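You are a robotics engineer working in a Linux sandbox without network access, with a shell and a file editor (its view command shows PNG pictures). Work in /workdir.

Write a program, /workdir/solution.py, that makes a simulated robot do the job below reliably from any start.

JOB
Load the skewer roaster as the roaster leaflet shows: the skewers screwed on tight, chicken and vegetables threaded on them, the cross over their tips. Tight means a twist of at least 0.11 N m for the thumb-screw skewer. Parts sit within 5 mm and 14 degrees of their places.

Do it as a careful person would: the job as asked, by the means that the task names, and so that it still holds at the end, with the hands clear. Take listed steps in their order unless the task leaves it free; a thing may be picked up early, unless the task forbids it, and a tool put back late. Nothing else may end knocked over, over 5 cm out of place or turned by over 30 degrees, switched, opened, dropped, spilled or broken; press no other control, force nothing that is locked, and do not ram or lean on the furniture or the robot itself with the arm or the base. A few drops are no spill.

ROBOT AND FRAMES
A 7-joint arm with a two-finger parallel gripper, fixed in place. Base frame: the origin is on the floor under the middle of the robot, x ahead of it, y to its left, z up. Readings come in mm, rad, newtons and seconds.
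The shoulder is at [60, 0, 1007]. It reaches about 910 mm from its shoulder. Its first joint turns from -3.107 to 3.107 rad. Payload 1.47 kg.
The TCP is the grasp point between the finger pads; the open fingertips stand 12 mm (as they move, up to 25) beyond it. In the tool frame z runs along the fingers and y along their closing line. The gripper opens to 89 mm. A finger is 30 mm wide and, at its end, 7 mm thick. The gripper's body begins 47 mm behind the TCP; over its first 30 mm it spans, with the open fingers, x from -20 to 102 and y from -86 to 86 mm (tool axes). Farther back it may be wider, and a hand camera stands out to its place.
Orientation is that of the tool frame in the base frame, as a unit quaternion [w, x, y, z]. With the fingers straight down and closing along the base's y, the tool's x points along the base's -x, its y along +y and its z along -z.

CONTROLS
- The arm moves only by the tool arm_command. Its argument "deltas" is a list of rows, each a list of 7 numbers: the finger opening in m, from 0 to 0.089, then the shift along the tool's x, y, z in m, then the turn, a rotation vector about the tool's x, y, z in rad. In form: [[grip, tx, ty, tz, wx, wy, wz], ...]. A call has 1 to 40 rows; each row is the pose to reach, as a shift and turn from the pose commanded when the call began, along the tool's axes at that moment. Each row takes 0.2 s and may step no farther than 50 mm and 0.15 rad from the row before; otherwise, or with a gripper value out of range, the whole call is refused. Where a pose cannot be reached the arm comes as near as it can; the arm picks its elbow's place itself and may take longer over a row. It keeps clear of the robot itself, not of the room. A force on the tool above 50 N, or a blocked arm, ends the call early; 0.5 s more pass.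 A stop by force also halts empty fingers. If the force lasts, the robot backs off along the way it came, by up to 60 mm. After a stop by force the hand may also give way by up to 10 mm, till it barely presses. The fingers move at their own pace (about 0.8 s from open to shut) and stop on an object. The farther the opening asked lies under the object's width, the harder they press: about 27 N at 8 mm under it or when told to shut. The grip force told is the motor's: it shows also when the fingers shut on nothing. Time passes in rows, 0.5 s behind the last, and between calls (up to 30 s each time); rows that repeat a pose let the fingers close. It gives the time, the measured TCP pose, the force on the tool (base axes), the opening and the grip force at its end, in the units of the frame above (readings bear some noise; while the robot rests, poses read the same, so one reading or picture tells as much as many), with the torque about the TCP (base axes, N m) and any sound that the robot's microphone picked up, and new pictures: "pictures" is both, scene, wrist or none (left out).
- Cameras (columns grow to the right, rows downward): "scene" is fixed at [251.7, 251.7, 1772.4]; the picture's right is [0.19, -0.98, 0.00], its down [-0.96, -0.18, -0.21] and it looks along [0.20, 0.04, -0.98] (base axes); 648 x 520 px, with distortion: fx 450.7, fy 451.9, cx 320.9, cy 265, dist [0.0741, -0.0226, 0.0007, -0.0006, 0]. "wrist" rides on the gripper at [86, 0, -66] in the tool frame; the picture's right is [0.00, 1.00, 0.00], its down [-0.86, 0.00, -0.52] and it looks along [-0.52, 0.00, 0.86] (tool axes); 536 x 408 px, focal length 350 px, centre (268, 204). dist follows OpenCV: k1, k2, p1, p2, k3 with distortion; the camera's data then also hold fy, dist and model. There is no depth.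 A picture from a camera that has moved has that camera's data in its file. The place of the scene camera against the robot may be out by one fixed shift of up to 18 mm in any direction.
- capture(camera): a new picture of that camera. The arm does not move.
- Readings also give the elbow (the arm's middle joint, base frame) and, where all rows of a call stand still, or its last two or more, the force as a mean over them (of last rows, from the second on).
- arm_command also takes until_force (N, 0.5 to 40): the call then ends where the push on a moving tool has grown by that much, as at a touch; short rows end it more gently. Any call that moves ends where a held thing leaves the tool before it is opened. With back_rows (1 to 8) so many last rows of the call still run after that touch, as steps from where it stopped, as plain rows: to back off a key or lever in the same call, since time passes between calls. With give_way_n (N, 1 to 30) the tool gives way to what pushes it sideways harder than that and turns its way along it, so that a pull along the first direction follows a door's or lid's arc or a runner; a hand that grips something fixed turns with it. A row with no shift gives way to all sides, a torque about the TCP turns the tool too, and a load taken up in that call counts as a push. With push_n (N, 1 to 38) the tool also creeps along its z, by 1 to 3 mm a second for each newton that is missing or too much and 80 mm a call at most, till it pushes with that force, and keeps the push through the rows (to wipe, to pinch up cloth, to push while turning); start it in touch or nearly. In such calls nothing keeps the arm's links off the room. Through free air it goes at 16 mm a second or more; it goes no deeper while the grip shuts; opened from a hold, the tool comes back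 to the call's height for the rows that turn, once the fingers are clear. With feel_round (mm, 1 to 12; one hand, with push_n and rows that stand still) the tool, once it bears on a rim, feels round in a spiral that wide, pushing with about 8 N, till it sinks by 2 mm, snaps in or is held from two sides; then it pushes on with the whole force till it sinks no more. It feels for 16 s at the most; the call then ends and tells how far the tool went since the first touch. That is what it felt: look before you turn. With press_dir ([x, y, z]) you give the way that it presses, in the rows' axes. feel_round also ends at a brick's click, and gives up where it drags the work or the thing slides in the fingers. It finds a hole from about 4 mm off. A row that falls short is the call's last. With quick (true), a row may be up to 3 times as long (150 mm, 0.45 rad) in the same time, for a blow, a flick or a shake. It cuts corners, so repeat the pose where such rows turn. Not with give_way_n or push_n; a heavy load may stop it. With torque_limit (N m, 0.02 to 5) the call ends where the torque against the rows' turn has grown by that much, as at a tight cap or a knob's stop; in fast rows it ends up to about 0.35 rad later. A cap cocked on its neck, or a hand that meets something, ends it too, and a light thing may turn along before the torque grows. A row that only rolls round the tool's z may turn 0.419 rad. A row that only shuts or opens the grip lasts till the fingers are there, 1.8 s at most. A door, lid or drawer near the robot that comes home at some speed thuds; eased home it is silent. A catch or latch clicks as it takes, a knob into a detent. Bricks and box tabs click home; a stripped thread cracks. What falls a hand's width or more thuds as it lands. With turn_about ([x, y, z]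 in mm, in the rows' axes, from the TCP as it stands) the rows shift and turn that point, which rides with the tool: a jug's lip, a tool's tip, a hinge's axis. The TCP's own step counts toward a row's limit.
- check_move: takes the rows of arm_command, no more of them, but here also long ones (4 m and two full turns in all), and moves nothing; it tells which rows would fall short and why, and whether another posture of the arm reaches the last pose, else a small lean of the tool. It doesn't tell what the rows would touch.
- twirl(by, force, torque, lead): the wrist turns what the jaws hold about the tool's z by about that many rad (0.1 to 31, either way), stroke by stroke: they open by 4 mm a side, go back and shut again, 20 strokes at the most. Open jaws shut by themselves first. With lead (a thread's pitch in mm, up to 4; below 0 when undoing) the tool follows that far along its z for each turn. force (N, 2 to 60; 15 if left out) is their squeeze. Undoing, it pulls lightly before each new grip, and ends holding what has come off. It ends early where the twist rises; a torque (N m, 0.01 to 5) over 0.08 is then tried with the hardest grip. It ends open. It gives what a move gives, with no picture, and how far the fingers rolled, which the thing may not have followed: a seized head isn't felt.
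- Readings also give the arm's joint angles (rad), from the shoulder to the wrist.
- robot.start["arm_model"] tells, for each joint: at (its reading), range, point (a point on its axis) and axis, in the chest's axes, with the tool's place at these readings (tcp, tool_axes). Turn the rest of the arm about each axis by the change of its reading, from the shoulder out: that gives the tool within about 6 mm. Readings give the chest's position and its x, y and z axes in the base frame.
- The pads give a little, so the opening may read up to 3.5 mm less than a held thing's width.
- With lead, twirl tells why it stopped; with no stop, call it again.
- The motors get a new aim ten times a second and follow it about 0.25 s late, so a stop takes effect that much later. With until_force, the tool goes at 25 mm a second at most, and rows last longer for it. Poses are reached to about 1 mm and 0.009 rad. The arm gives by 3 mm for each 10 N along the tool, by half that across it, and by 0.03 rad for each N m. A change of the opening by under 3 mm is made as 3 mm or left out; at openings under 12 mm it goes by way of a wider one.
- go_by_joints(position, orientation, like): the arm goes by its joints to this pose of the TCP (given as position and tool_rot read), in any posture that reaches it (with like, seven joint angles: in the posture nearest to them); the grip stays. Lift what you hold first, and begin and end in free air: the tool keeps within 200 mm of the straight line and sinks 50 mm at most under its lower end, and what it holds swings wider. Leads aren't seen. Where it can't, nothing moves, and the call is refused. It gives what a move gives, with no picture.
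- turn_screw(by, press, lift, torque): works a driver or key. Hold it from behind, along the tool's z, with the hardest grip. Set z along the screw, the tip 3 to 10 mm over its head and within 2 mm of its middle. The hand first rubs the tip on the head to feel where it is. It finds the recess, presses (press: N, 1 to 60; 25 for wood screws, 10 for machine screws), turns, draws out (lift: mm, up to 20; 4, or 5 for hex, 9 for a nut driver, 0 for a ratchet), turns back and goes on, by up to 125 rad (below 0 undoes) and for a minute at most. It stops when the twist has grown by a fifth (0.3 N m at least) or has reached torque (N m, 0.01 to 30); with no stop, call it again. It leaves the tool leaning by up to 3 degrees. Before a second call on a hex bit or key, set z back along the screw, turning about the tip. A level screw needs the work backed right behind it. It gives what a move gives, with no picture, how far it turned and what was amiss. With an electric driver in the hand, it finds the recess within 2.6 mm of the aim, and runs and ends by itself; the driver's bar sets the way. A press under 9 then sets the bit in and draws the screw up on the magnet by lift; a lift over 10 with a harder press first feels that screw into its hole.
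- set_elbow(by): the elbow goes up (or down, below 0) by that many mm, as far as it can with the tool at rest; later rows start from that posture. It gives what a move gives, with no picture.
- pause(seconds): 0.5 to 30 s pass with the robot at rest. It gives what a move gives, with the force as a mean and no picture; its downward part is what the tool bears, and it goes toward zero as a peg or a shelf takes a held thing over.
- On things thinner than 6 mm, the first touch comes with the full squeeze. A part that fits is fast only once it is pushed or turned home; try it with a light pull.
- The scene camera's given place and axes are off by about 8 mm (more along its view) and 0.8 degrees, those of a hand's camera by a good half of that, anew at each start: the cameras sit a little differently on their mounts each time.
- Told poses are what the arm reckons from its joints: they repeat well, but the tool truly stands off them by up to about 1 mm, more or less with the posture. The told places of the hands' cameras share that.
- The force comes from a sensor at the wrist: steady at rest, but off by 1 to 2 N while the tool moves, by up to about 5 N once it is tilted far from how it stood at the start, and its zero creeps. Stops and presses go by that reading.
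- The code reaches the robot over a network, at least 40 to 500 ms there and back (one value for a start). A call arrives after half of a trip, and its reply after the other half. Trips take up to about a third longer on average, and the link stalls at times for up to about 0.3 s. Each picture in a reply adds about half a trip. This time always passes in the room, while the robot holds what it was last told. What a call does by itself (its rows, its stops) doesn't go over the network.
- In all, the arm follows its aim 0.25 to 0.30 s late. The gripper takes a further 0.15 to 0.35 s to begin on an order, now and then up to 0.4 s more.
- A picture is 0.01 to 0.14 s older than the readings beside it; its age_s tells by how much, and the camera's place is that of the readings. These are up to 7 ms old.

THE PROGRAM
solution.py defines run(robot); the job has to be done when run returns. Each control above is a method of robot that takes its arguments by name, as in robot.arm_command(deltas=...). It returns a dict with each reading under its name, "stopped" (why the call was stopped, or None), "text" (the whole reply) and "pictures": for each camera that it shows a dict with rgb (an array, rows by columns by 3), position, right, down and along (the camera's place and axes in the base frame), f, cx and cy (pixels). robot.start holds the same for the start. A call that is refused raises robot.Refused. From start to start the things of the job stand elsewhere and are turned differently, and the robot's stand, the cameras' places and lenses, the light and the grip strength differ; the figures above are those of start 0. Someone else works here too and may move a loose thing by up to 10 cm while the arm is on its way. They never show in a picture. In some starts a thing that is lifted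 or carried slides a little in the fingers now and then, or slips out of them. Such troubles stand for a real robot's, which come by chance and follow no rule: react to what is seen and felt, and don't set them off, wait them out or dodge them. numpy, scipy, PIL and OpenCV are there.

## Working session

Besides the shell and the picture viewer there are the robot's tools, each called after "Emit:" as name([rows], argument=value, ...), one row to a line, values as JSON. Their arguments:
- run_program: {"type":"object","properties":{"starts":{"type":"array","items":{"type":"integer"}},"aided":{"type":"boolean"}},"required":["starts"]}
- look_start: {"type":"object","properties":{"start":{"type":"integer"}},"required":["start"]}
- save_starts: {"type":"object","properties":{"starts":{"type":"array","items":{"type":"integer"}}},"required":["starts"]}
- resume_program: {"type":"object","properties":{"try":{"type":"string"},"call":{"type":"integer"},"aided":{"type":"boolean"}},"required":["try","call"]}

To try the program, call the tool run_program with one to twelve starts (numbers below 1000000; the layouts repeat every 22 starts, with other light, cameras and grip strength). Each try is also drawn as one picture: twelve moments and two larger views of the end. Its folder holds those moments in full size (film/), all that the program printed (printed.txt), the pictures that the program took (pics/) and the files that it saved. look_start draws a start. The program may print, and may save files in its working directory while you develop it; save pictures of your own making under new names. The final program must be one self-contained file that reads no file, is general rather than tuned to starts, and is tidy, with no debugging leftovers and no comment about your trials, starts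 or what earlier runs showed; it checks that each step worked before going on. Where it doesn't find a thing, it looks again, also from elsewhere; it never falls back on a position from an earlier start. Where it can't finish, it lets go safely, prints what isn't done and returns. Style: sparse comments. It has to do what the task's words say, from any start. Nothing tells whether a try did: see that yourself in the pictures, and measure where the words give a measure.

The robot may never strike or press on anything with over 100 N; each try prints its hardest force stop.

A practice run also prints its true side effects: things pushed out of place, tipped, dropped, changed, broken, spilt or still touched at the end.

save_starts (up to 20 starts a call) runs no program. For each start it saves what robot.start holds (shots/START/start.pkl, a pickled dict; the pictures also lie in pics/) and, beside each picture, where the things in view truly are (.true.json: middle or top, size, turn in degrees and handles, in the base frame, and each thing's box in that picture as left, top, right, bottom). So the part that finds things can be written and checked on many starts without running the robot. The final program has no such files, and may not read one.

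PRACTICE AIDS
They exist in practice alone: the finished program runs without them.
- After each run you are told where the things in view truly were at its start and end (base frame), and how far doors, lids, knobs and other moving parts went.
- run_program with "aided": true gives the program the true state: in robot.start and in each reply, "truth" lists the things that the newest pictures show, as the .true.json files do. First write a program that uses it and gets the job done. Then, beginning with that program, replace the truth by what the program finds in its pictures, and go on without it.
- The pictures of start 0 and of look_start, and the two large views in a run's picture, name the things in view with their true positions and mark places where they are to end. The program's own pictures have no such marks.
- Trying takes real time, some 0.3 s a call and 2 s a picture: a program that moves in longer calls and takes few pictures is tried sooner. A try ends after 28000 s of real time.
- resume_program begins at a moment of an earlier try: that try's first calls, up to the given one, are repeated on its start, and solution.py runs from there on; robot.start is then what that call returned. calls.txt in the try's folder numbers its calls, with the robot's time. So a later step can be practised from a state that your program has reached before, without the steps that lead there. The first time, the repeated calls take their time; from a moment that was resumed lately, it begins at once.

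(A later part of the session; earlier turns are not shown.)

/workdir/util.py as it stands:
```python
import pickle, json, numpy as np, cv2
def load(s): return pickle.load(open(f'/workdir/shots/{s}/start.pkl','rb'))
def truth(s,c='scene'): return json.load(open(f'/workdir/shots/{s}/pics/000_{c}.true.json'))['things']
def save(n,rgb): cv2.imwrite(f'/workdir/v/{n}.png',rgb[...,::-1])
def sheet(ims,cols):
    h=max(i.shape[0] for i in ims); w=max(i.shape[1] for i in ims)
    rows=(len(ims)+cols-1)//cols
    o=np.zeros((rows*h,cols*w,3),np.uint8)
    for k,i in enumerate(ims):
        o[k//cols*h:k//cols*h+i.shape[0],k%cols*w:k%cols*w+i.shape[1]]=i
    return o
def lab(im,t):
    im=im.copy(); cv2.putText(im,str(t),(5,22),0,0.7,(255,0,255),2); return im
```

```bash
cd /workdir; sed -n 900,1360p solution.py
```

```text
        better = thing._replace(foot=result.x - rise, yaw=hole_yaw(views, result.x))
    if last.support < 0.5:
        raise Trouble(f"the {thing.kind} has moved")
    return better


def fit_held(view, thing, sliding):
    """Fits a part in the fingers, mainly sideways or only downward; returns the support and the part."""
    downward = (0.01, 0.01, 5)
    if thing.kind == "cross":
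        result = fit([view], lambda view, x: plate_outline(x[:3], turn(x[4] * view.tool[:, 1]) @ turn(x[3] * UP)),
                     np.r_[thing.foot + PLATE_H * UP, thing.yaw, 0], (3, 3, 3, 0.05, 0.05), (10, 4, 2))
        return result.support, Thing("cross", result.x[:3] - PLATE_H * UP, result.x[3])
    if thing.kind == "skewer":
        result = fit([view], lambda view, x: rod_outline(view, x, high=66) + nut_outline(view, x),
                     thing.foot, downward if sliding else (3, 3, 0.01), (12, 4, 2))
        return result.support, thing._replace(foot=result.x)
    rise = (FOOD_H[thing.kind] - HOLE_SUNK) * UP
    result = fit_hole([view], thing.foot + rise, downward if sliding else (0.6, 0.6, 1))
    return result.support, thing._replace(foot=result.x - rise)


# ---------------------------------------------------------------- clearance

def slab(xs, ys, z):
    return [[x, y, z] for x in xs for y in ys]


def hand_points(opening):
    """Points on the underside of the hand, in the tool frame."""
    half, tip, points = opening / 2, fingertip(opening), []
    for back, thickness in ((0, 0), (0, 7), (14, 12), (28, 18), (40, 40)):
        points += slab((-15, -5, 5, 15), (-half - thickness, half + thickness), tip - back)
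    points += slab(np.linspace(-20, 102, 9), np.linspace(-86, 86, 13), -47)
    points += slab(np.linspace(-48, 125, 10), np.linspace(-86, 86, 10), -85)
    points += slab(np.linspace(-55, 55, 7), np.linspace(-55, 55, 7), -150)
    return np.array(points)


def cylinders(kind):
    """Radius and height of the upright cylinders that hold a thing."""
    if kind in FOOD_H:
        return [(FOOD_R + 1.5, FOOD_H[kind])]
    return [(NUT_R, NUT_H), (ROD_R, SKEWER_H)] if kind == "skewer" else [(ARM_LENGTH + 1, PLATE_H), (16, CROSS_H)]


def posts(thing):
    return [(*thing.foot[:2], radius, thing.foot[2] + height) for radius, height in cylinders(thing.kind)]


def rim_posts(dish):
    return [(x, y, 6, z) for x, y, z in circle(dish[:3] + (RIM_Z + RIM_BEAD) * UP, RIM_R - 3, 56).points]


def leaflet_posts(foot, back):
    return [(*(foot + side * heading(back + QUARTER) + share * LEAFLET_DEPTH * heading(back))[:2], 20,
             foot[2] + share * LEAFLET_TOP + 10)
            for side in np.linspace(10 - LEAFLET_HALF, LEAFLET_HALF - 10, 15) for share in np.linspace(0.1, 1, 7)]


def gaps(pose, points, obstacles):
    """How far each point of the tool is beside each obstacle, and how far above it."""
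    world, obstacles = pose.position + points @ pose.axes.T, np.array(obstacles)
    beside = np.linalg.norm(world[:, None, :2] - obstacles[:, :2], axis=2) - obstacles[:, 2]
    return beside, world[:, 2:] - obstacles[:, 3]


def clearance(pose, points, obstacles):
    return np.maximum(*gaps(pose, points, obstacles)).min() if len(obstacles) else np.inf


def clear_height(pose, points, obstacles):
    """The least height at which the tool passes well over what lies under this pose."""
    beside, above = gaps(pose, points, obstacles)
    return pose.position[2] + 18 - above[beside < 22].min()


# ---------------------------------------------------------------- the job

# A part in the hand: as it stood, the grasp, and its foot in the tool frame.
Held = namedtuple("Held", "thing grasp foot")
NUT_GRIP, NUT_LEAN, NUT_SWEEP = np.array([-5.0, 0.0, 15.0]), -0.36, 0.55
STROKE, TIGHT, TRIES = 5.0, 0.15, 8
APPROACH = {"skewer": 24.0, "cross": 40.0, "chicken": 47.0, "pepper": 47.0, "courgette": 47.0}
NEEDED = {"skewer": 4, "cross": 1, "chicken": 8, "pepper": 2, "courgette": 2}
LEAN_RANGE = (-0.45, 1.1)
GRIP = {"skewer": 0.0, "cross": 0.0, "chicken": 34.5, "pepper": 35.0, "courgette": 32.5}


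def grasp_pose(thing, yaw, lean):
    """Puts the fingers' end edge on the part's axis, at a height that suits the part."""
    height = {"skewer": ROD_GRIP, "cross": 16, "chicken": 12}.get(thing.kind, 3.5)
    off_centre = -min(10.0, 25 * lean) if thing.kind in FOOD_H else 0.0
    tip = fingertip(36 if thing.kind in FOOD_H else 20)
    height += (15 + off_centre) * np.sin(lean)
    return pose_with(np.array([off_centre, 0, tip]), thing.foot + height * UP, yaw, lean)


class Job:
    def __init__(self, robot):
        self.robot, self.arm = robot, Arm(robot)
        self.dish = self.back = self.held = self.dropped = None
        self.stacks, self.fallen = [[] for _ in range(4)], set()
        self.things, self.stock, self.leaflet, self.bumps = [], [], [], []

    # What stands where

    @property
    def counter(self):
        return COUNTER_GUESS if self.dish is None else self.dish[2]

    def stack_height(self, stud):
        return WASHER_Z + sum(FOOD_H.get(kind, NUT_H) for kind in self.stacks[stud])

    def stack_posts(self, stud):
        place, stack = studs(self.dish)[stud], self.stacks[stud]
        if not stack:
            return [(*place[:2], WASHER_R, place[2] + STUD_Z)]
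        return [(*place[:2], ROD_R, place[2] + TIP_Z),
                (*place[:2], FOOD_R + 1.5 if stack[1:] else NUT_R, place[2] + self.stack_height(stud))]

    def obstacles(self, but=None):
        """Upright cylinders to keep clear of; rods are widened, or they would fit between the hand's points."""
        if self.dish is None:
            return []
        found = [post for thing in self.things if thing is not but for post in posts(thing)]
        found += [post for stud in range(4) for post in self.stack_posts(stud)]
        return [(x, y, max(radius, 14), top) for x, y, radius, top in found] + rim_posts(self.dish) + self.leaflet

    def tool_points(self):
        points = [hand_points(self.arm.opening)]
        if self.held:
            for radius, height in cylinders(self.held.thing.kind):
                rings = [circle(0, 0.4 * radius, 16), circle(0, radius, 16), circle(height * UP, radius, 8)]
                points += [self.held.foot + ring.points @ self.held.grasp.axes for ring in rings]
        return np.concatenate(points)

    # Moving and looking

    def travel(self, goal, **options):
        """Rises, crosses as low as the things on the way allow, and comes down on the goal."""
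        arm, points = self.arm, self.tool_points()
        obstacles = self.obstacles() + [(0, 0, 1e4, self.counter + 20)]
        way = [arm.pose] + arm.way_to(goal, 28)
        heights = np.array([max(pose.position[2], clear_height(pose, points, obstacles)) for pose in way])
        rows = np.arange(len(way))
        heights = (heights - 25 * np.abs(rows[:, None] - rows)).max(1)

        def plumb(pose, start, end):
            return [pose.at_height(z) for z in np.linspace(start, end, int(np.ceil(abs(end - start) / 20)) + 1)[1:]]

        arm.go(plumb(way[0], way[0].position[2], heights[0])
               + [pose.at_height(z) for pose, z in zip(way[1:], heights[1:])]
               + plumb(way[-1], heights[-1], goal.position[2]), **options)

    def viewpoint(self, point, distance, yaw, lean=0.0):
        """A free pose within reach, as near as can be to the one asked, whose camera looks at the point."""
        mount, points, obstacles = self.arm.mount, self.tool_points(), self.obstacles()
        changes = product(np.arange(-3, 3.1, 0.2), np.arange(0, 1.15 - lean, 0.1), (0, 30, 60, 100, 150))
        for more_yaw, more_lean, farther in sorted(changes, key=lambda change: np.abs(change) @ [1, 1.5, 0.005]):
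            target = mount.place + (distance + farther) * mount.axes[:, 2]
            pose = pose_with(target, point, yaw + more_yaw, lean + more_lean)
            if reachable(pose) and clearance(pose, points, obstacles) > 15:
                return pose
        raise Trouble("a place cannot be looked at")

    def look_at(self, point, distance, yaw, lean=0.0):
        self.travel(self.viewpoint(point, distance, yaw, lean), pictures="wrist")
        return self.view()

    def view(self):
        """The latest view, with a held part masked out."""
        view = self.arm.view()
        if self.held:
            foot = view.world(self.held.foot)
            for radius, height in cylinders(self.held.thing.kind):
                view.hide(np.concatenate([circle(foot + z * UP, radius + 2, 12).points for z in (-3, height)]))
        return view

    def look_around(self, point, distance, twists, lean=0.0):
        """Views of a point from several sides, beginning with the side that the camera is on."""
        twists = sorted(twists, reverse=bool(self.arm.reading["joint angles"][6] < 0))
        return [self.look_at(point, distance, azimuth(point) + each, lean) for each in twists]

    def look_closely(self, point, distance):
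        """Two views of a point, and a third where the arm's reach leaves them too much alike to show depth."""
        views = self.look_around(point, distance, (-0.7, 0.7))
        if unit(views[0].place - point) @ unit(views[1].place - point) > 0.95:
            views.append(self.look_at(point, distance, azimuth(point), min(self.arm.pose.lean + 0.45, 1.1)))
        return views

    def unwind(self):
        """Brings a contorted arm back to its plain posture; a flipped wrist rises best with a lean."""
        arm = self.arm
        if arm.contorted:
            with suppress(Trouble):
                self.travel(Pose(at(arm.position, self.counter + 320), arm.pose.yaw, max(arm.pose.lean, 0.5)))
            arm.straighten()

    def rear_up(self, pose):
        """Goes high over a pose with little lean, where the hand can turn without flipping the wrist."""
        high = Pose(at(pose.position, self.counter + 190), pose.yaw, min(pose.lean, 0.2))
        if pose.lean > 0.5 and reachable(high):
            self.travel(high)
        self.unwind()

    # Finding things

    def dish_candidates(self):
        ahead = at(SHOULDER + [450, 0, 0], self.counter)
        scene = Picture(self.robot.start["pictures"]["scene"])
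        for picture in (View(self.robot.start, self.arm.mount), scene):
            place, score = find_rim(picture, self.counter, ahead, 500)
            if score > 0.25:
                yield at(place, self.counter)
        for around in (0, 0.7, -0.7, 1.4, -1.4):
            spot = at(SHOULDER + 520 * heading(around), self.counter)
            place, score = find_rim(self.look_at(spot, 450, around + 1.5, 0.3), self.counter, spot, 350)
            if score > 0.25:
                yield at(place, self.counter)

    def find_dish(self):
        self.arm.straighten()
        for centre in self.dish_candidates():
            side = -np.sign(self.arm.reading["joint angles"][6]) or 1
            views = [self.look_at(centre, distance, azimuth(centre) + side * wrist, lean)
                     for distance, wrist, lean in ((330, 1.8, 0), (300, 0.6, 0.45), (260, -0.6, 0), (260, -1.8, 0))]
            place, _ = find_rim(views[0], self.counter, centre, 130)
            dish = calibrate(views, self.arm.mount, at(place, self.counter))
            if dish.support > 0.8:
                self.dish = dish.x
                return
        raise Trouble("the dish was not found")

    def stud_outline(self, view, dish):
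        edges = []
        for stud, place in enumerate(studs(dish)):
            if self.stacks[stud]:
                edges += rod_outline(view, place, low=self.stack_height(stud) + 4, high=TIP_Z - 7, count=12)
            else:
                edges += washer_outline(view, place)
        return edges

    def roaster_outline(self, view, dish):
        return rim_outline(view, dish) + self.stud_outline(view, dish)

    def track_dish(self, view):
        """Refits the dish to a view from nearby; tells whether it is still about there."""
        dish = fit([view], self.roaster_outline, self.dish, (3, 3, 0.3, 0.03), (6, 3, 2))
        if dish.support < 0.5 or dish.seen < 30 or np.abs(studs(dish.x) - studs(self.dish)).max() > 3:
            return False
        self.dish = np.r_[dish.x[:2], self.counter, dish.x[3]]
        return True

    def stud_score(self, view, dish):
        """How well the washers, the rods and the food's colour show where this pose of the dish puts them."""
        edges = self.stud_outline(view, dish)
        score = sum((clearness(view, edge.points, edge.along) * edge.shown).mean() for edge in edges)
        for stud, place in enumerate(studs(dish)):
            if self.stacks[stud][1:]:
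                points = circle(place + (self.stack_height(stud) - 5) * UP, FOOD_R - 3, 24).points
                shown = view.shows(points)
                score += 3 * (saturation(view.sample(view.rgb, points)) * shown).sum() / max(shown.sum(), 8)
        return score

    def find_dish_again(self):
        with suppress(Trouble):
            self.travel(self.arm.pose.at_height(self.counter + 260))
        place, _ = find_rim(self.look_at(self.dish[:3], 400, self.arm.pose.yaw, 0.3), self.counter, self.dish, 150)
        views = self.look_around(at(place, self.counter + 50), 300, (-1.2, 0, 1.2), -0.1)
        slack = (10, 10, 0.3, 0.2)
        rim = fit(views, rim_outline, np.r_[place[:2], self.dish[2:]], slack, (10, 4)).x
        poses = [rim + [0, 0, 0, yaw] for yaw in np.radians(np.arange(-45, 45))]
        best = max(poses, key=lambda pose: sum(self.stud_score(view, pose) for view in views))
        dish = fit(views, self.roaster_outline, best, slack, (4, 2))
        if dish.support < 0.6:
            raise Trouble("the dish is lost")
        self.dish = np.r_[dish.x[:2], self.counter, dish.x[3]]

    def register(self, views, centre, half, kind=None):
        """Adds the loose things that the views show to the known ones; returns them."""
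        seen = locate_food(views, centre, half, self.counter)
        if kind in (None, "skewer") and not all(self.stacks):
            seen += locate_skewers(views, centre, half, self.counter)
        if kind in (None, "cross"):
            seen += locate_cross(views, centre, half, max(centre[2], self.counter + TRAY_FLOOR))
        seen = [thing for thing in seen if all(apart(thing.foot, place) > 15 for place in studs(self.dish))]
        self.things = seen + [old for old in self.things if all(
            apart(old.foot, new.foot) > 20 and not old.kind == new.kind == "cross" for new in seen)]
        return seen

    def forget(self, thing):
        self.things = [other for other in self.things if other is not thing]

    def survey(self, spot, distance=400, lean=0.25):
        self.unwind()
        self.arm.opening = OPEN
        views = self.look_around(spot, distance, (-1.7, 0, 1.7), lean)
        self.register(views, spot, 0.7 * distance)
        return views

    def spots(self):
        around = azimuth(self.dish[:3]) if self.back is None else self.back
        spots = [self.dish[:3] + distance * heading(around + side * angle) for distance, angle in
                 ((290, QUARTER), (380, 1.0), (450, 1.75), (60, np.pi)) for side in (1, -1)]
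        return spots[:-1]

    def take_stock(self):
        centre = self.dish[:3]
        left, right = self.spots()[:2]
        behind = centre + 150 * heading(azimuth(centre))
        views = self.survey(left) + [self.look_at(behind, 470, azimuth(centre) + 2.4, 0.1)] + self.survey(right)
        foot, back, score = find_leaflet(views, centre, azimuth(centre))
        if score < 0.55:
            views += self.look_around(behind, 520, (-2.0, 2.0), 0.2)
            foot, back, score = find_leaflet(views, centre, azimuth(centre))
        self.stock = list(self.things)
        self.back = back if score > 0.4 else azimuth(centre)
        if score > 0.4:
            self.leaflet = leaflet_posts(foot, back)

    # Taking things

    def best_grasp(self, thing):
        """The cost and the pose of the freest and most upright grasp within reach."""
        points, obstacles = hand_points(APPROACH[thing.kind]), self.obstacles(but=thing)
        options = [(np.inf, None)]
        for off_square in np.arange(24) * np.pi / 12:
            yaw = thing.yaw + off_square
            cost = sum(60 * np.cos(yaw - bump.yaw) ** 2 for bump in self.bumps_at(thing))
            if thing.kind in ("chicken", "pepper"):
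                cost += 25 * abs(np.sin(2 * off_square))
            for lean in np.arange(0, 0.91, 0.05):
                pose = grasp_pose(thing, yaw, lean)
                if reachable(pose) and reachable(pose.shifted(50 * UP)):
                    room = clearance(pose, points, obstacles)
                    if room > -3:
                        options.append((cost + 60 * lean + 2 * abs(twist(pose)) + 4 * max(10 - room, 0), pose))
                    if room > 10:
                        break
        return min(options, key=lambda option: option[0])

    def bumps_at(self, thing):
        """The grasps on this thing in which the fingers came down on something."""
        return [bump for bump in self.bumps if apart(bump.position, thing.foot) < 25]

    def choose(self, kind):
        """The handiest known thing of a kind; looks round the counter if there is none."""
        if self.dropped:
            dropped, self.dropped = self.dropped, None
            self.fallen.add(dropped.kind)
            self.search(dropped.kind, dropped.foot, 330, 0.1)
        spots = iter(self.spots())
        while True:
            options = [(self.best_grasp(thing)[0] + apart(thing.foot, self.dish) / 15
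                        - 1000 * (apart(thing.foot, self.dish) < RIM_R), thing)
                       for thing in self.things if thing.kind == kind]
            cost, thing = min(options, key=lambda option: option[0], default=(np.inf, None))
            if cost < np.inf:
                return thing
            spot = next(spots, None)
            if spot is None:
                raise Hopeless(f"no {kind} was found within reach")
            self.search(kind, spot, 400, 0.25)

    def confirm(self, thing, views):
        """The thing as these views show it."""
        self.forget(thing)
        seen = self.register(views, thing.foot, 130, thing.kind)
        near = [other for other in seen if other.kind == thing.kind and apart(other.foot, thing.foot) < 12]
        if not near:
            raise Trouble(f"the {thing.kind} is not where it was")
        return near[0]

    def take(self, thing):
        arm, kind = self.arm, thing.kind
        self.unwind()
        arm.opening = OPEN
        middle = thing.foot + cylinders(kind)[-1][1] / 2 * UP
        views = self.look_closely(middle, 200 if kind in FOOD_H else 260)
        thing = self.confirm(thing, views)
        grasp = self.best_grasp(thing)[1]
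        if grasp is None:
            raise Trouble(f"the {kind} cannot be grasped")
        arm.opening = APPROACH[kind]
        self.travel(grasp.shifted(45 * UP), pictures="wrist")
        self.forget(thing)
        thing = refine(thing, views + [self.view()])
        self.things.append(thing)
        grasp = grasp_pose(thing, grasp.yaw, grasp.lean)
        self.pick_up(thing, grasp)

    def pick_up(self, thing, grasp):
        arm, kind = self.arm, thing.kind
        touched = arm.feel(grasp, 5, 5)
        if np.linalg.norm(arm.position - grasp.position) > (9 if self.bumps_at(thing) else 5):
            self.bumps.append(grasp.shifted(thing.foot - grasp.position))
            raise Trouble(f"the fingers do not get down round the {kind}")
        if touched:
            arm.move(arm.pose.shifted(2 * UP))
        self.shut_on(kind)
        self.forget(thing)
        self.held = Held(thing, grasp, (thing.foot - arm.position) @ tool_axes(arm.reading))
        self.check_grip()
        self.in_hand(arm.view())
        arm.move(grasp.shifted(8 * UP), 4)
        self.check_grip()

    def fetch(self, kind):
        """Takes a part; one that may stand tilted after a fall, or a skewer held askew, is first set down anew."""
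        self.take(self.choose(kind))
        thing, grasp, _ = self.held
        strayed = kind in self.fallen and all(apart(thing.foot, place) > 8 for place in self.level_places(kind))
        if strayed or kind == "skewer" and grasp.lean > 0:
            self.take(self.put_back())

    def shut_on(self, kind):
        self.arm.grip(GRIP[kind])
        if kind in FOOD_H and self.arm.squeeze < 2.5:
            self.arm.grip(GRIP[kind] - 3)

    def holding(self):
        kind, width = self.held.thing.kind, self.arm.width
        if kind in FOOD_H:
            return self.arm.squeeze > 1
        return abs(width - 2 * (ROD_R if kind == "skewer" else KNOB_R)) < (2.5 if kind == "skewer" else 4)

    def check_grip(self):
        if not self.holding():
            raise Trouble(f"the {self.held.thing.kind} is not in the fingers")

    def in_hand(self, view, sliding=False):
        """Measures where the held part is, or only how far it has slid down; returns by how much that is off."""
        thing, grasp, local = self.held
        foot, yaw = view.world(local), thing.yaw + self.arm.pose.yaw - grasp.yaw
        drops = (0, 7, 14) if sliding else (0,)
        fits = [fit_held(view, Thing(thing.kind, foot - drop * UP, yaw), sliding) for drop in drops]
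        support, now = max(fits, key=lambda each: each[0] - np.linalg.norm(each[1].foot - foot) / 100)
        if support < 0.4:
            return np.inf
        self.held = Held(thing._replace(yaw=thing.yaw + now.yaw - yaw), grasp, view.local(now.foot))
        return np.linalg.norm(now.foot - foot)

    def carrying(self, foot, yaw):
        """The pose that has the held part stand upright at foot, with the tool at this yaw."""
        return pose_with(self.held.foot, foot, yaw, self.held.grasp.lean)

    def let_go(self):
        arm, kind = self.arm, self.held.thing.kind
        arm.grip(APPROACH[kind])
        self.held = None
        arm.move(arm.pose.shifted(50 * UP), 15)

    def level_places(self, kind):
        places = [thing.foot for thing in self.stock if thing.kind == kind]
        return places + [self.dish[:3] + DISH_FLOOR * UP] * (kind == "skewer")

    def free_place(self):
        """The handiest level place with room for the held part, and the tool's yaw there."""
        thing = self.held.thing
        places = [(0, place) for place in self.level_places(thing.kind)] + [(40, thing.foot)]
```

```bash
cd /workdir; sed -n 1360,1802p solution.py
```

```text
        places = [(0, place) for place in self.level_places(thing.kind)] + [(40, thing.foot)]
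        points, obstacles = self.tool_points(), self.obstacles()
        options = []
        for cost, place in places:
            for wrist in np.arange(-2.4, 2.5, 0.3):
                pose = self.carrying(place, azimuth(place) + wrist)
                if reachable(pose) and reachable(pose.shifted(60 * UP)):
                    tight = max(12 - clearance(pose, points, obstacles), 0)
                    options.append((cost + 6 * tight + apart(place, self.dish) / 10 + 8 * abs(wrist), place, pose.yaw))
        if not options:
            raise Trouble(f"there is no place to set the {thing.kind} down")
        return min(options, key=lambda option: option[0])[1:]

    def put_back(self):
        arm, (thing, grasp, local) = self.arm, self.held
        place, yaw = self.free_place()
        self.rear_up(self.carrying(place, yaw))
        self.travel(self.carrying(place + 40 * UP, yaw))
        if any(arm.feel(self.carrying(place + height * UP, yaw), step, 3) for height, step in ((18, 2.5), (-14, 1))):
            arm.move(arm.pose.shifted(UP))
        foot = at(arm.position + tool_axes(arm.reading) @ local, place[2])
        thing = Thing(thing.kind, foot, thing.yaw + yaw - grasp.yaw)
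        self.let_go()
        self.things.append(thing)
        self.rear_up(arm.pose)
        return thing

    def hover(self, pose_for):
        """Brings the held part over its place, and measures both from there."""
        for _ in range(3):
            self.travel(pose_for(), pictures="wrist")
            self.check_grip()
            if self.track_dish(self.view()):
                return self.in_hand(self.arm.view(), sliding=True)
            self.find_dish_again()
        raise Trouble("the dish does not stay in place")

    # Parts that have fallen over

    def missing(self, kind):
        placed = sum(stack.count(kind) for stack in self.stacks)
        return placed + sum(thing.kind == kind for thing in self.things) < NEEDED[kind]

    def search(self, kind, spot, distance, lean):
        """Surveys a spot, and stands up a part of this kind that has fallen there."""
        views = self.survey(spot, distance, lean)
        for _ in range(3):
            if kind == "skewer" and self.missing(kind):
                self.lift_leaning(views, spot, 0.6 * distance)
            if kind != "cross" and self.missing(kind) and not self.held:
                self.lift_lying(kind, views, spot, 0.6 * distance)
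            if not self.held:
                return
            part = self.put_back()
            spot, distance = part.foot, 300
            self.travel(self.viewpoint(spot, distance, self.arm.pose.yaw))
            self.forget(part)
            views = self.survey(spot, distance, 0.1)

    def lift_leaning(self, views, centre, half):
        known = [thing.foot for thing in self.things if thing.kind == "skewer"] + list(studs(self.dish))
        for part in find_leaning(views, centre, half, self.counter):
            grasp = self.best_grasp(part)[1]
            if grasp and all(apart(part.foot, place) > 28 for place in known):
                self.things.append(part)
                self.arm.opening = APPROACH["skewer"] + 10
                self.travel(grasp.shifted(45 * UP))
                self.pick_up(part, grasp)
                return

    def best_lying(self, kind, views, centre, half):
        """The best score for a lying part in these views, once the known things are masked out."""
        for x, y, radius, top in self.obstacles():
            if kind != "skewer" or top > self.counter + 45:
                ends = [circle(np.array([x, y, z]), radius, 12).points for z in (self.counter, top)]
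                for view in views:
                    view.hide(np.concatenate(ends))
        return max((find_lying(view, kind, centre, half, self.counter) for view in views), key=lambda each: each[0])

    def find_lying_part(self, kind, views, centre, half):
        for _ in range(3):
            score, part = self.best_lying(kind, views, centre, half)
            if score < (0.78 if kind == "skewer" else 0.45):
                break
            self.register(self.look_closely(part.foot, 260), part.foot, 130, kind)
            above = self.look_at(part.foot, 240, self.arm.pose.yaw, 0.55)
            score, near = self.best_lying(kind, [above], part.foot, 30)
            if score > 0.58 and (kind != "skewer" or score > 0.82 and abs(wrap(near.yaw - part.yaw)) < 0.4):
                return near
            for view in views:
                view.hide(circle(part.foot, 25, 12).points)
        return None

    def lying_grasp(self, part):
        """The grasp across a lying part that lets it swing furthest upright, and the lean after that swing."""
        swing, least = (1.65, 1.25) if part.kind == "skewer" else (1.3, 1.05)
        points, obstacles = hand_points(APPROACH[part.kind] + 3), self.obstacles()
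        options = []
        for side, skew, off_centre, lean in product((1, -1), (0, -0.2, 0.2), (0, -9, 9), np.linspace(*LEAN_RANGE, 32)):
            yaw = part.yaw + (side < 0) * np.pi + skew
            pose = pose_with(np.array([off_centre, 0, fingertip(30) - 9]), part.foot, yaw, lean)
            pose = pose.shifted(max(self.counter + 6 - (pose.position + points @ pose.axes.T)[:, 2].min(), 0) * UP)
            room = clearance(pose, points, obstacles)
            if room > -3 and reachable(pose) and reachable(pose.shifted(50 * UP)):
                ease = min(room, 6) / 40 - abs(lean) / 100 - abs(skew) - abs(off_centre) / 45
                for way in (side,) if part.kind == "skewer" else (1, -1):
                    end = np.clip(lean + way * swing, *LEAN_RANGE)
                    if abs(end - lean) > least:
                        options.append((ease + abs(end - lean), pose, end))
                options.append((ease - abs(lean - 0.3) / 10, pose, lean))
        return max(options, key=lambda option: option[0])[1:] if options else None

    def lift_lying(self, kind, views, centre, half):
        """Lifts a lying part so that setting it down swings it upright, or else at least brings it nearer."""
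        part = self.find_lying_part(kind, views, centre, half)
        plan = part and self.lying_grasp(part)
        if not plan:
            return
        arm, (grasp, lean) = self.arm, plan
        arm.opening = APPROACH[kind] + 3
        self.rear_up(grasp)
        self.travel(grasp.shifted(45 * UP))
        if arm.feel(grasp.shifted(-5 * UP if kind == "skewer" else 0), 3, 4):
            arm.move(arm.pose.shifted(1.5 * UP))
        self.shut_on(kind)
        height = lying_height(kind) if lean == grasp.lean else FOOD_H.get(kind, 2 * LYING_GRIP) / 2
        foot = (part.foot - arm.position) @ tool_axes(arm.reading) - height * UP @ attitude(0, lean)
        self.held = Held(part._replace(foot=at(part.foot, self.counter + TRAY_FLOOR)), grasp._replace(lean=lean), foot)
        self.check_grip()
        arm.move(arm.pose.shifted(45 * UP), 10)
        self.rear_up(grasp)
        self.check_grip()

    # Skewers

    def nut_pose(self, stud, yaw):
        return pose_with(NUT_GRIP, studs(self.dish)[stud] + (WASHER_Z + NUT_H - 4) * UP, yaw, NUT_LEAN)

    def nut_yaw(self, stud, others):
        """The yaw to begin tightening at, and how much room the hand has through the turn."""
        outward, places = self.dish[3] + stud * QUARTER, studs(self.dish)
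        obstacles = self.leaflet + [post for thing in self.things if thing.kind != "skewer" for post in posts(thing)]
        obstacles += [post for other in others for post in posts(Thing("skewer", places[other] + WASHER_Z * UP, 0))]
        options = [(-np.inf, outward)]
        for change in np.arange(-3.1, 3.2, 0.1):
            poses = [self.nut_pose(stud, outward + change + each) for each in (NUT_SWEEP / 2, 0, -NUT_SWEEP / 2)]
            if all(reachable(pose) and reachable(pose.shifted(115 * UP)) for pose in poses):
                room = min(clearance(pose, hand_points(40), obstacles) for pose in poses)
                options.append((min(room, 15) - 2 * abs(change), poses[0].yaw))
        return max(options)

    def skewer_order(self):
        """The order of the studs that leaves the hand most room at each nut; far from the skewers first."""
        rooms = {}

        def merit(order):
            for k, stud in enumerate(order):
                key = stud, frozenset(order[:k])
                if key not in rooms:
                    rooms[key] = self.nut_yaw(*key)[0]
            worst = min(rooms[stud, frozenset(order[:k])] for k, stud in enumerate(order))
            return min(worst, 8) + sum(k * places[stud] @ right for k, stud in enumerate(order)) / 200

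        places, right = studs(self.dish) - self.dish[:3], heading(self.back - QUARTER)
        return max(permutations(range(4)), key=merit)

    def screw_on(self, stud):
        yaw = azimuth(studs(self.dish)[stud]) + STROKE / 2

        def over_stud(height):
            return self.carrying(studs(self.dish)[stud] + (STUD_Z + height) * UP, yaw)

        if not (self.dropped and self.shows_rod(stud)):
            self.fetch("skewer")
            self.hover(lambda: over_stud(20))
            if not self.catch_thread(over_stud):
                if self.hover(lambda: over_stud(20)) > 1.5 or not self.catch_thread(over_stud):
                    raise Trouble("the thread does not catch")
            self.arm.grip(14.0)
        self.held = self.dropped = None
        self.stacks[stud] = ["skewer"]

    def shows_rod(self, stud):
        foot = studs(self.dish)[stud] + STUD_Z * UP
        views = self.look_around(foot + 40 * UP, 300, (-1.0, 0, 1.0))
        return any(score > 0.7 for _, score in find_rods(views, foot, 3, foot[2]))

    def catch_thread(self, over_stud):
        """Sets the nut on the stud, turns it once, and pulls lightly to see whether it holds."""
        arm = self.arm
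        arm.move(over_stud(12), 6)
        touched = arm.feel(over_stud(3), 2, 4) or arm.feel(over_stud(-5), 0.7, 2.5)
        if not touched:
            raise Trouble("the nut does not meet the stud")
        start = over_stud(0).at_height(arm.position[2] - 0.5)
        arm.follow([start] + rolled(start, 0, -STROKE) + rolled(start, -STROKE, -STROKE) * 2)
        arm.feel(arm.pose.shifted(3 * UP), 0.7, 5)
        risen = arm.position[2] - start.position[2]
        return risen < 1.7

    def run_down(self, stud):
        """Spins the skewer down by its rod, which slips in the fingers once the nut is seated."""
        arm, half = self.arm, STROKE / 2
        place = studs(self.dish)[stud]
        middle = grasp_pose(Thing("skewer", place + (STUD_Z - 1) * UP, 0), azimuth(place), 0.0)
        if np.linalg.norm(arm.position - middle.position) > 15:
            arm.opening = APPROACH["skewer"]
            self.travel(middle.shifted(50 * UP))
        arm.move(middle, 10)
        for _ in range(int((STUD_Z - WASHER_Z) / PITCH * 2 * np.pi / STROKE) + 1):
            lower = middle.shifted(-UP)
            back, forth = rolled(middle, 0, half), rolled(lower, half, -half)
            parts = ((back, 14.0), (back[-1:], 0.0), (rolled(lower, half, half) + forth, 0.0),
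                     (forth[-1:], 14.0), (rolled(lower, -half, 0), 14.0))
            stopped = arm.follow([pose for poses, _ in parts for pose in poses],
                                 [opening for poses, opening in parts for _ in poses])
            if stopped:
                raise Trouble("the arm was stopped: " + stopped)
            middle = lower
        arm.grip(APPROACH["skewer"])
        arm.move(arm.pose.shifted(50 * UP), 15)

    def torque_on_nut(self, stud, readings):
        """The clockwise torque that the sensor shows about the stud, as a mean of some readings."""
        values = []
        for _ in range(readings):
            self.arm.rest(1)
            lever = (self.arm.position - studs(self.dish)[stud]) / 1000
            values.append(self.arm.reading["torque"][2] + np.cross(lever, self.arm.force())[2])
        return np.mean(values)

    def tighten(self, stud):
        arm = self.arm
        arm.opening = 40.0
        for _ in range(3):
            room, yaw = self.nut_yaw(stud, [other for other in range(4) if other != stud and self.stacks[other]])
            if room < -6:
                raise Trouble("there is no room to grip the nut")
            self.travel(self.nut_pose(stud, yaw).shifted(115 * UP), pictures="wrist")
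            if self.track_dish(self.view()):
                break
            self.find_dish_again()
        else:
            raise Trouble("the dish does not stay in place")
        arm.move(self.nut_pose(stud, yaw).shifted(115 * UP))
        tight = any(self.turn_nut(stud, yaw) for _ in range(8))
        arm.move(arm.pose.shifted(115 * UP), 20)
        if not tight:
            raise Trouble("the skewer is not tight")

    def turn_nut(self, stud, yaw):
        """One pull on the nut; tells whether it has come tight."""
        arm = self.arm
        if arm.feel(self.nut_pose(stud, yaw), 5, 5):
            raise Trouble("the fingers met something over the nut")
        zero = self.torque_on_nut(stud, 3)
        arm.grip(0.0)
        if abs(arm.width - 2 * NUT_R) > 3.5:
            raise Trouble("the nut is not in the fingers")
        torque, past = 0.0, 0
        for turned in np.linspace(0, NUT_SWEEP, 8)[1:]:
            arm.follow([self.nut_pose(stud, yaw - turned)])
            if torque < TIGHT:
                torque = self.torque_on_nut(stud, 1) - zero
                if torque > TIGHT - 0.02:
                    torque = (torque + 2 * (self.torque_on_nut(stud, 2) - zero)) / 3
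            else:
                past += 1
                if past == 2:
                    break
        arm.grip(40.0)
        creep = max(self.torque_on_nut(stud, 3) - zero, 0)
        return torque >= TIGHT and torque - creep >= TIGHT - 0.025

    # Food

    def placing_yaw(self, foot, part_yaw):
        """The tool's yaw that sets the held part square with part_yaw, with most room."""
        thing, grasp, _ = self.held
        points = hand_points(APPROACH[thing.kind])
        obstacles = [post for post in self.obstacles() if apart(post, foot) > 5]
        options = []
        for yaw in grasp.yaw + part_yaw - thing.yaw + QUARTER * np.arange(4):
            pose = self.carrying(foot, yaw)
            if reachable(pose) and reachable(pose.at_height(self.counter + TIP_Z + 70)):
                options.append((min(clearance(pose, points, obstacles), 8) - 2 * abs(twist(pose)), yaw))
        if not options:
            raise Trouble(f"the {thing.kind}'s place is out of reach")
        return max(options)[1]

    def slip_on(self, pose_at, seat, lowest):
        """Lowers the held part over the tips; pose_at(height) has its foot that far over them."""
        arm = self.arm

        def sink(height, step):
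            return arm.sink(pose_at(height).position[2], step)

        for ahead in (0, -3, 3):
            if ahead and self.hover(lambda: pose_at(32)) > 3:
                break
            arm.move(pose_at(3).shifted(ahead * heading(pose_at(0).yaw)), 10)
            if sink(-11, 1) or sink(-11, 1):
                fast = max(lowest, seat + 4)
                if fast < -13 and not (sink(fast, 3) or sink(fast, 2)):
                    break
                if lowest < fast:
                    sink(lowest, 1)
                return
        raise Trouble(f"the {self.held.thing.kind} does not go down over the tip")

    def seat_part(self, pose_at, seat, lowest):
        """Slips the held part on and takes any sideways strain off it; one that slips out may yet be in place."""
        arm, unloaded = self.arm, self.arm.force()
        try:
            self.slip_on(pose_at, seat, lowest)
            strain = at(arm.force() - unloaded, 0)
            if np.linalg.norm(strain) > 1.5:
                arm.follow([arm.pose.shifted(1.3 * unit(strain))] * 2)
        except Trouble:
            if self.holding():
                raise

    def put_on(self, stud, kind):
        self.fetch(kind)
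        seat = self.stack_height(stud) - TIP_Z
        yaw = self.placing_yaw(studs(self.dish)[stud] + (TIP_Z + max(seat, -60)) * UP, self.dish[3] + QUARTER / 2)

        def over_tip(height):
            return self.carrying(studs(self.dish)[stud] + (TIP_Z + height) * UP, yaw)

        self.hover(lambda: over_tip(32))
        points, rods = hand_points(GRIP[kind]), [self.stack_posts(each)[0] for each in range(4)]
        body = points[points[:, 2] < -40]
        tips = [(x, y, 10, top) for x, y, _, top in rods]
        free = [height for height in np.arange(seat - 4, -11) if clearance(over_tip(height), body, tips) > 2.5]
        lowest = min(free, default=-11)
        self.seat_part(over_tip, seat, lowest)
        self.stacks[stud].append(kind)
        self.let_go()

    def thread(self, stud, kind):
        if self.stacks[stud][-1] != kind:
            self.put_on(stud, kind)
        top = studs(self.dish)[stud] + self.stack_height(stud) * UP
        view = self.look_at(top, 230, self.arm.pose.yaw)
        if food_kind(view.sample(view.rgb, top_face(top))) != kind:
            self.stacks[stud].pop()
            self.dropped = Thing(kind, self.dish[:3], 0.0)
            raise Trouble(f"the {kind} does not show on its skewer")

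    # The cross

    def cap(self):
        self.fetch("cross")
        seat = self.stack_height(0) - TIP_Z
        first = self.placing_yaw(self.dish[:3] + (TIP_Z + seat) * UP, self.dish[3])

        def over_tips(height):
            thing, grasp, _ = self.held
            yaw = first + wrap(grasp.yaw + self.dish[3] - thing.yaw - first, QUARTER)
            return self.carrying(self.dish[:3] + (TIP_Z + height) * UP, yaw)

        self.hover(lambda: over_tips(20))
        self.seat_part(over_tips, seat, seat + 1.5)
        self.let_go()
        self.arm.opening = OPEN
        views = self.look_around(self.dish[:3] + 100 * UP, 260, (-0.8, 0.8))
        goal = self.dish + [0, 0, self.stack_height(0) + PLATE_H, 0]
        cross = fit_cross(views, goal)
        tips = rod_clearness(views, studs(cross.x) + np.linspace(4, 14, 8)[:, None, None] * UP).mean()
        if cross.support < 0.5:
            self.dropped = Thing("cross", self.dish[:3], 0.0)
            raise Trouble("the cross does not show on the skewers")
        if tips < 0.2 or np.abs(cross.x[:3] - goal[:3]).max() > 4:
            self.things.append(Thing("cross", cross.x[:3] - PLATE_H * UP, cross.x[3]))
            raise Trouble("the cross does not sit over the tips")

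    # The whole

    def recover(self):
        """Leaves the hand empty and over the things."""
        arm = self.arm
        for _ in range(2):
            if self.held and self.holding():
                self.unwind()
                with suppress(Trouble):
                    self.put_back()
        if self.held:
            self.dropped = Thing(self.held.thing.kind, at(arm.position, self.counter), 0.0)
            self.held = None
        if arm.opening < arm.width + 4:
            arm.grip(min(arm.width + 10, OPEN))
        for _ in range(2):
            with suppress(Trouble):
                arm.move(arm.pose.at_height(max(arm.position[2], self.counter + 175)), 20)
                break
        self.unwind()

    def attempt(self, step, *arguments):
        for failures in range(TRIES):
            try:
                if failures and self.dish is not None:
                    self.find_dish_again()
                return step(*arguments)
            except Trouble as trouble:
                self.recover()
                if isinstance(trouble, Hopeless) or failures == TRIES - 1:
                    raise

    def find_everything(self):
        self.attempt(self.find_dish)
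        self.attempt(self.take_stock)

    def fit_skewers(self):
        for stud in self.skewer_order():
            for step in (self.screw_on, self.run_down, self.tighten):
                self.attempt(step, stud)

    def thread_chicken(self):
        for stud in range(4):
            self.attempt(self.thread, stud, "chicken")

    def thread_vegetables(self):
        front_right = int(round(wrap(self.back - 1.5 * QUARTER - self.dish[3]) / QUARTER))
        for stud in range(4):
            self.attempt(self.thread, stud, "courgette" if (stud - front_right) % 2 else "pepper")

    def fit_cross(self):
        self.attempt(self.cap)


def run(robot):
    job = Job(robot)
    steps = [("finding the parts", job.find_everything), ("the skewers", job.fit_skewers),
             ("the first chicken", job.thread_chicken), ("the vegetables", job.thread_vegetables),
             ("the second chicken", job.thread_chicken), ("the cross", job.fit_cross)]
    for index, (_, step) in enumerate(steps):
        try:
            step()
        except Trouble as trouble:
            print(f"Stopped, since {trouble}. Not done: {', '.join(name for name, _ in steps[index:])}.")
            return
    print("The roaster is loaded.")
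```

```bash
cd /workdir; cat dev.py | head -60; cat t42.py; cat t43.py; ls runs/028_start106/pics | sed -n 1,400p | tr '\n' ' ' | cut -c1-3000
```

```text
import pickle,numpy as np,cv2,time,glob
from util import save,sheet,lab
np.set_printoptions(suppress=True,linewidth=200,precision=2)
exec(''.join(open(f).read() for f in sorted(glob.glob('/workdir/src/*.py'))))
def draw(view,edges,z=3,box=None):
    im=cv2.resize(view.rgb.astype(np.uint8),None,fx=z,fy=z,interpolation=cv2.INTER_CUBIC)
    U=[]
    for e in edges:
        uv=(view.project(e.points)+.5)*z-.5; sh=np.broadcast_to(e.shown,len(uv)); U.append(uv)
        for p,s in zip(uv,sh):
            if s: cv2.circle(im,(int(p[0]*8),int(p[1]*8)),8,(0,255,0),-1,cv2.LINE_AA,3)
    if box:
        U=np.concatenate(U); c=(U.min(0)+U.max(0))/2; im=cv2.getRectSubPix(im,box,tuple(map(float,c)))
    return im
def setup(d):
    T,L=pickle.load(open(f'/workdir/runs/{d}/log.pkl','rb')); m=Mount(L[0]); V=[View(l,m) for l in L]
    for v,l in zip(V,L): v.tag=l['tag']
    B=[v for v in V if v.tag=='base']; c=find_rim(B[0],740,B[0].tcp,200)[0]
    r=calibrate([B[i] for i in (0,1,2,4)],m,at(c,740)); return T,V,m,r
def readlog(d):
    L=[]; f=open(f'/workdir/runs/{d}/log.pkl','rb')
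    while True:
        try: L.append(pickle.load(f))
        except EOFError: break
    for c in ('wrist','scene'):
        fs=sorted(glob.glob(f'/workdir/runs/{d}/pics/*_{c}.png'),key=lambda f:int(f.split('/')[-1].split('_')[0])); ls=[l for l in L if c in l['pictures']]
        for l,f in zip(ls[::-1],fs[::-1]): l['pictures'][c]['file']=f
    return L
def full(d,l):
    l=dict(l); l['pictures']={c:dict(p,rgb=cv2.imread(p['file'])[...,::-1].copy()) for c,p in l['pictures'].items()}; return l
def data(d):
    L=readlog(d); m=Mount(L[0]); V=[]
    for l in L[1:]:
        if 'wrist' in l['pictures']:
            v=View(full(d,l),m); v.tag=l['tag']; v.n=l['n']; v.truth=l.get('truth'); V.append(v)
    B=[v for v in V if v.tag=='base'][:4]; c=find_rim(B[0],740,B[0].tcp,200)[0]
    r=calibrate(B,m,at(c,740)); T={}
    for l in L:
        for t in l.get('truth') or []: T[t['name'],tuple(t['centre'])]=t
    return list(T.values()),V,m,r
def note(*a): pass
def lastviews(d,L,m,lo,hi):
    """views of calls lo..hi, keeping the last of each redo group"""
    ls=[l for l in L[lo:hi+1] if 'wrist' in l['pictures']]
    keep=[l for l,k in zip(ls,ls[1:]+[None]) if k is None or np.linalg.norm(np.subtract(k['position'],l['position']))>8 or abs(np.dot(k['tool_rot'],l['tool_rot']))<0.999]
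    V=[]
    for l in keep:
        v=View(full(d,l),m); v.n=l['n']; v.truth=l.get('truth'); V.append(v)
    return V
def marks(d,word): return [int(t.split()[0]) for t in open(f'/workdir/runs/{d}/log.txt') if word in t and t[0].isdigit()]
def base(d):
    L=readlog(d); m=Mount(L[0]); n=marks(d,' dish Fit')[0]
    B=lastviews(d,L,m,1,n)[-4:]; c=find_rim(B[0],740,B[0].on_level(B[0].middle,740),130)[0]
    return L,m,calibrate(B,m,at(c,740))
def drops():
    cases=pickle.load(open('/workdir/drops.pkl','rb'))
    for c in cases:
        for v in c['V']+c['D']:
            v.rgb=v.rgb.astype(np.float32); r,g,b=v.rgb.transpose(2,0,1); v.red=(r-g)-0.7*np.abs(g-b); v.grey,v.bright=v.rgb.mean(2),np.minimum(v.rgb.max(2),140); v.free=v.free.astype(np.float32); v.unmasked=v.unmasked.astype(np.float32)
        yield c
from dev import *
from t31 import states
import sys,re
rows=[]
for d in sys.argv[1:]:
    L=readlog(d); S=states(d); T=open(f'runs/{d}/log.txt').read().split('\n')
    for i,st in enumerate(S):
        if st[1]!='thread' or st[2][1]=='courgette': continue
        stud,kind=st[2]; layer=len(st[3]['stacks'][stud]); n0=st[0]; n1=S[i+1][0] if i+1<len(S) else len(L)-1
        lines=[t for t in T if t[:1].isdigit() and n0<int(t.split()[0])<=n1]
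        if any('TROUBLE' in t for t in lines): continue
        dish=st[3]['dish']; place=studs(dish)[stud]
        hov=[int(t.split()[0]) for t in lines if 'in hand 1' in t]; dn=[t for t in lines if ' down ' in t]
        if not hov or not dn: continue
        def yaw(n,lo,hi):
            c=[t for t in L[n].get('truth') or [] if kind in t['name'] and apart(t['centre'],place)<8 and lo<t['centre'][2]<hi]
            return np.degrees(wrap(np.radians(c[0]['yaw'])-dish[3]-QUARTER/2,QUARTER)) if c else np.nan
        z=[0,783,805,827][layer]
        a=yaw(hov[-1],870,950); b=yaw(n1,z-5,z+5); low=float(re.search(r'lowest (\S+)',dn[-1]).group(1)); dz=float(re.search(r'\[(.*?)\]',dn[-1]).group(1).split()[2])
        rows.append((layer,a,b,low,dz,any('strain' in t for t in lines),d,n0))
for layer in (1,2,3):
    R=np.array([r[:6] for r in rows if r[0]==layer],float); R=R[~np.isnan(R).any(1)]
    print(layer,len(R),'hover %.1f sd %.1f'%(R[:,1].mean(),R[:,1].std()),'change %.1f sd %.1f'%((R[:,2]-R[:,1]).mean(),(R[:,2]-R[:,1]).std()),'end max',np.abs(R[:,2]).max().round(),'drop',np.quantile(R[:,4],(0,.25,.5,.75,1)))
    if layer==1:
        for lo,hi in ((-9,2),(2,8),(8,14),(14,20),(20,99)):
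            k=(R[:,4]>=lo)&(R[:,4]<hi); c=(R[:,2]-R[:,1])[k]
            if k.any(): print('   drop',lo,hi,k.sum(),'mean %.1f sd %.1f max %.0f'%(c.mean(),c.std(),np.abs(c).max()))
for r in rows:
    if abs(r[2])>9: print(np.round(r[:5],1),r[5:])
from dev import *
import json,sys
def pics(d):
    out=[]
    for f in sorted(glob.glob(f'runs/{d}/pics/*_wrist.png'),key=lambda f:int(f.split('/')[-1].split('_')[0])):
        out.append((f,json.load(open(f[:-4]+'.json'))))
    return out
if __name__=='__main__':
  for f,j in pics(sys.argv[1])[int(sys.argv[2]):int(sys.argv[3])]:
    j=j.get('camera',j); print(f[-14:],np.round(j['position']),np.round(j['along'],2))
000_scene.json 000_scene.png 000_wrist.json 000_wrist.png 003_wrist.json 003_wrist.png 005_wrist.json 005_wrist.png 006_wrist.json 006_wrist.png 008_wrist.json 008_wrist.png 009_wrist.json 009_wrist.png 011_wrist.json 011_wrist.png 012_wrist.json 012_wrist.png 014_wrist.json 014_wrist.png 015_wrist.json 015_wrist.png 017_wrist.json 017_wrist.png 019_wrist.json 019_wrist.png 020_wrist.json 020_wrist.png 022_wrist.json 022_wrist.png 023_wrist.json 023_wrist.png 025_wrist.json 025_wrist.png 026_wrist.json 026_wrist.png 031_wrist.json 031_wrist.png 035_wrist.json 035_wrist.png 063_wrist.json 063_wrist.png 110_wrist.json 110_wrist.png 112_wrist.json 112_wrist.png 113_wrist.json 113_wrist.png 114_wrist.json 114_wrist.png 118_wrist.json 118_wrist.png 122_wrist.json 122_wrist.png 147_wrist.json 147_wrist.png 177_wrist.json 177_wrist.png 178_wrist.json 178_wrist.png 179_wrist.json 179_wrist.png 180_wrist.json 180_wrist.png 184_wrist.json 184_wrist.png 187_wrist.json 187_wrist.png 188_wrist.json 188_wrist.png 212_wrist.json 212_wrist.png 239_wrist.json 239_wrist.png 241_wrist.json 241_wrist.png 242_wrist.json 242_wrist.png 243_wrist.json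 243_wrist.png 246_wrist.json 246_wrist.png 249_wrist.json 249_wrist.png 250_wrist.json 250_wrist.png 272_wrist.json 272_wrist.png 273_wrist.json 273_wrist.png 305_wrist.json 305_wrist.png 306_wrist.json 306_wrist.png 307_wrist.json 307_wrist.png 308_wrist.json 308_wrist.png 311_wrist.json 311_wrist.png 313_wrist.json 313_wrist.png 321_wrist.json 321_wrist.png 322_wrist.json 322_wrist.png 323_wrist.json 323_wrist.png 324_wrist.json 324_wrist.png 327_wrist.json 327_wrist.png 329_wrist.json 329_wrist.png 336_wrist.json 336_wrist.png 337_wrist.json 337_wrist.png 338_wrist.json 338_wrist.png 339_wrist.json 339_wrist.png 340_wrist.json 340_wrist.png 343_wrist.json 343_wrist.png 345_wrist.json 345_wrist.png 352_wrist.json 352_wrist.png 353_wrist.json 353_wrist.png 354_wrist.json 354_wrist.png 355_wrist.json 355_wrist.png 356_wrist.json 356_wrist.png 357_wrist.json 357_wrist.png 360_wrist.json 360_wrist.png 362_wrist.json 362_wrist.png 369_wrist.json 369_wrist.png 370_wrist.json 370_wrist.png 371_wrist.json 371_wrist.png 372_wrist.json 372_wrist.png 375_wrist.json 375_wrist.png 377_wrist.json 377_wrist.png 385_wrist.json 385_wrist.png 386_wrist.json 386_wrist.png 387_wrist.json 387_wrist.png 388_wrist.json 388_wrist.png 391_wrist.json 391_wrist.png 393_wrist.json 393_wrist.png 400_wrist.json 400_wrist.png 401_wrist.json 401_wrist.png 403_wrist.json 403_wrist.png 404_wrist.json 404_wrist.png 407_wrist.json 407_wrist.png 409_wrist.json 409_wrist.png 416_wrist.json 416_wrist.png 417_wrist.json 417_wrist.png 418_wrist.json 418_wrist.png 419_wrist.json 419_wrist.png 423_wrist.json 423_wrist.png 425_wrist.json 425_wrist.png 432_wrist.json 432_wrist.png 433_wrist.json 433_wrist.png 434_wrist.json 434_wrist.png 435_wrist.json 435_wrist.png 438_wrist.json 438_wrist.png 440_wrist.json 440_wrist.png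 448_wrist.json 448_wrist.png 449_wrist.jso
```

```bash
cd /workdir; sed -n 330,360p runs/028_start106/calls.txt | cut -c1-220; cat mk.sh final.sh; ls src; grep -n "# dev" src/*.py | wc -l
```

```text
330 975.0 s arm_command
331 977.4 s arm_command
332 981.5 s arm_command
333 986.0 s arm_command
334 988.5 s arm_command
335 990.4 s arm_command
336 992.6 s arm_command
337 994.9 s arm_command
338 998.2 s arm_command
339 1002.0 s arm_command
340 1005.0 s arm_command
341 1008.2 s arm_command
342 1010.1 s arm_command
343 1011.3 s arm_command
344 1013.5 s arm_command
345 1016.8 s arm_command
346 1019.1 s arm_command
347 1023.3 s arm_command
348 1027.8 s arm_command
349 1030.7 s arm_command
350 1032.6 s arm_command
351 1034.8 s arm_command
352 1037.1 s arm_command
353 1040.8 s arm_command
354 1044.8 s arm_command
355 1048.1 s arm_command
356 1051.6 s arm_command
357 1053.5 s arm_command
358 1054.6 s arm_command
359 1056.8 s arm_command
360 1061.2 s arm_command
#!/bin/bash
# usage: mk.sh [extra files]  -> dev solution.py
cat src/*.py "$@" harness.py > solution.py; python -m pyflakes solution.py 2>/dev/null | head; python -c "import ast;ast.parse(open('solution.py').read())"
#!/bin/bash
cat src/*.py | grep -v '  # dev$' | python -c "import sys;print(sys.stdin.read().rstrip())" > final.py; python lint.py final.py
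a_head.py
b_view.py
c_dish.py
d_steel.py
e_food.py
f_fallen.py
g_arm.py
h_room.py
i_job.py
27
```

```bash
cd /workdir; cat > t44.py <<'E'
import cv2,numpy as np,sys
d=sys.argv[1]; ims=[]
for n in sys.argv[2:]:
    im=cv2.imread(f'runs/{d}/pics/{int(n):03d}_wrist.png'); cv2.putText(im,n,(5,25),0,0.8,(0,255,0),2); ims.append(im)
while len(ims)%3: ims.append(ims[0]*0)
cv2.imwrite('v/t44.png',np.vstack([np.hstack(ims[i:i+3]) for i in range(0,len(ims),3)]))
E
python t44.py 028_start106 337 339 340 343 345 352
```

```text
(no output)
```

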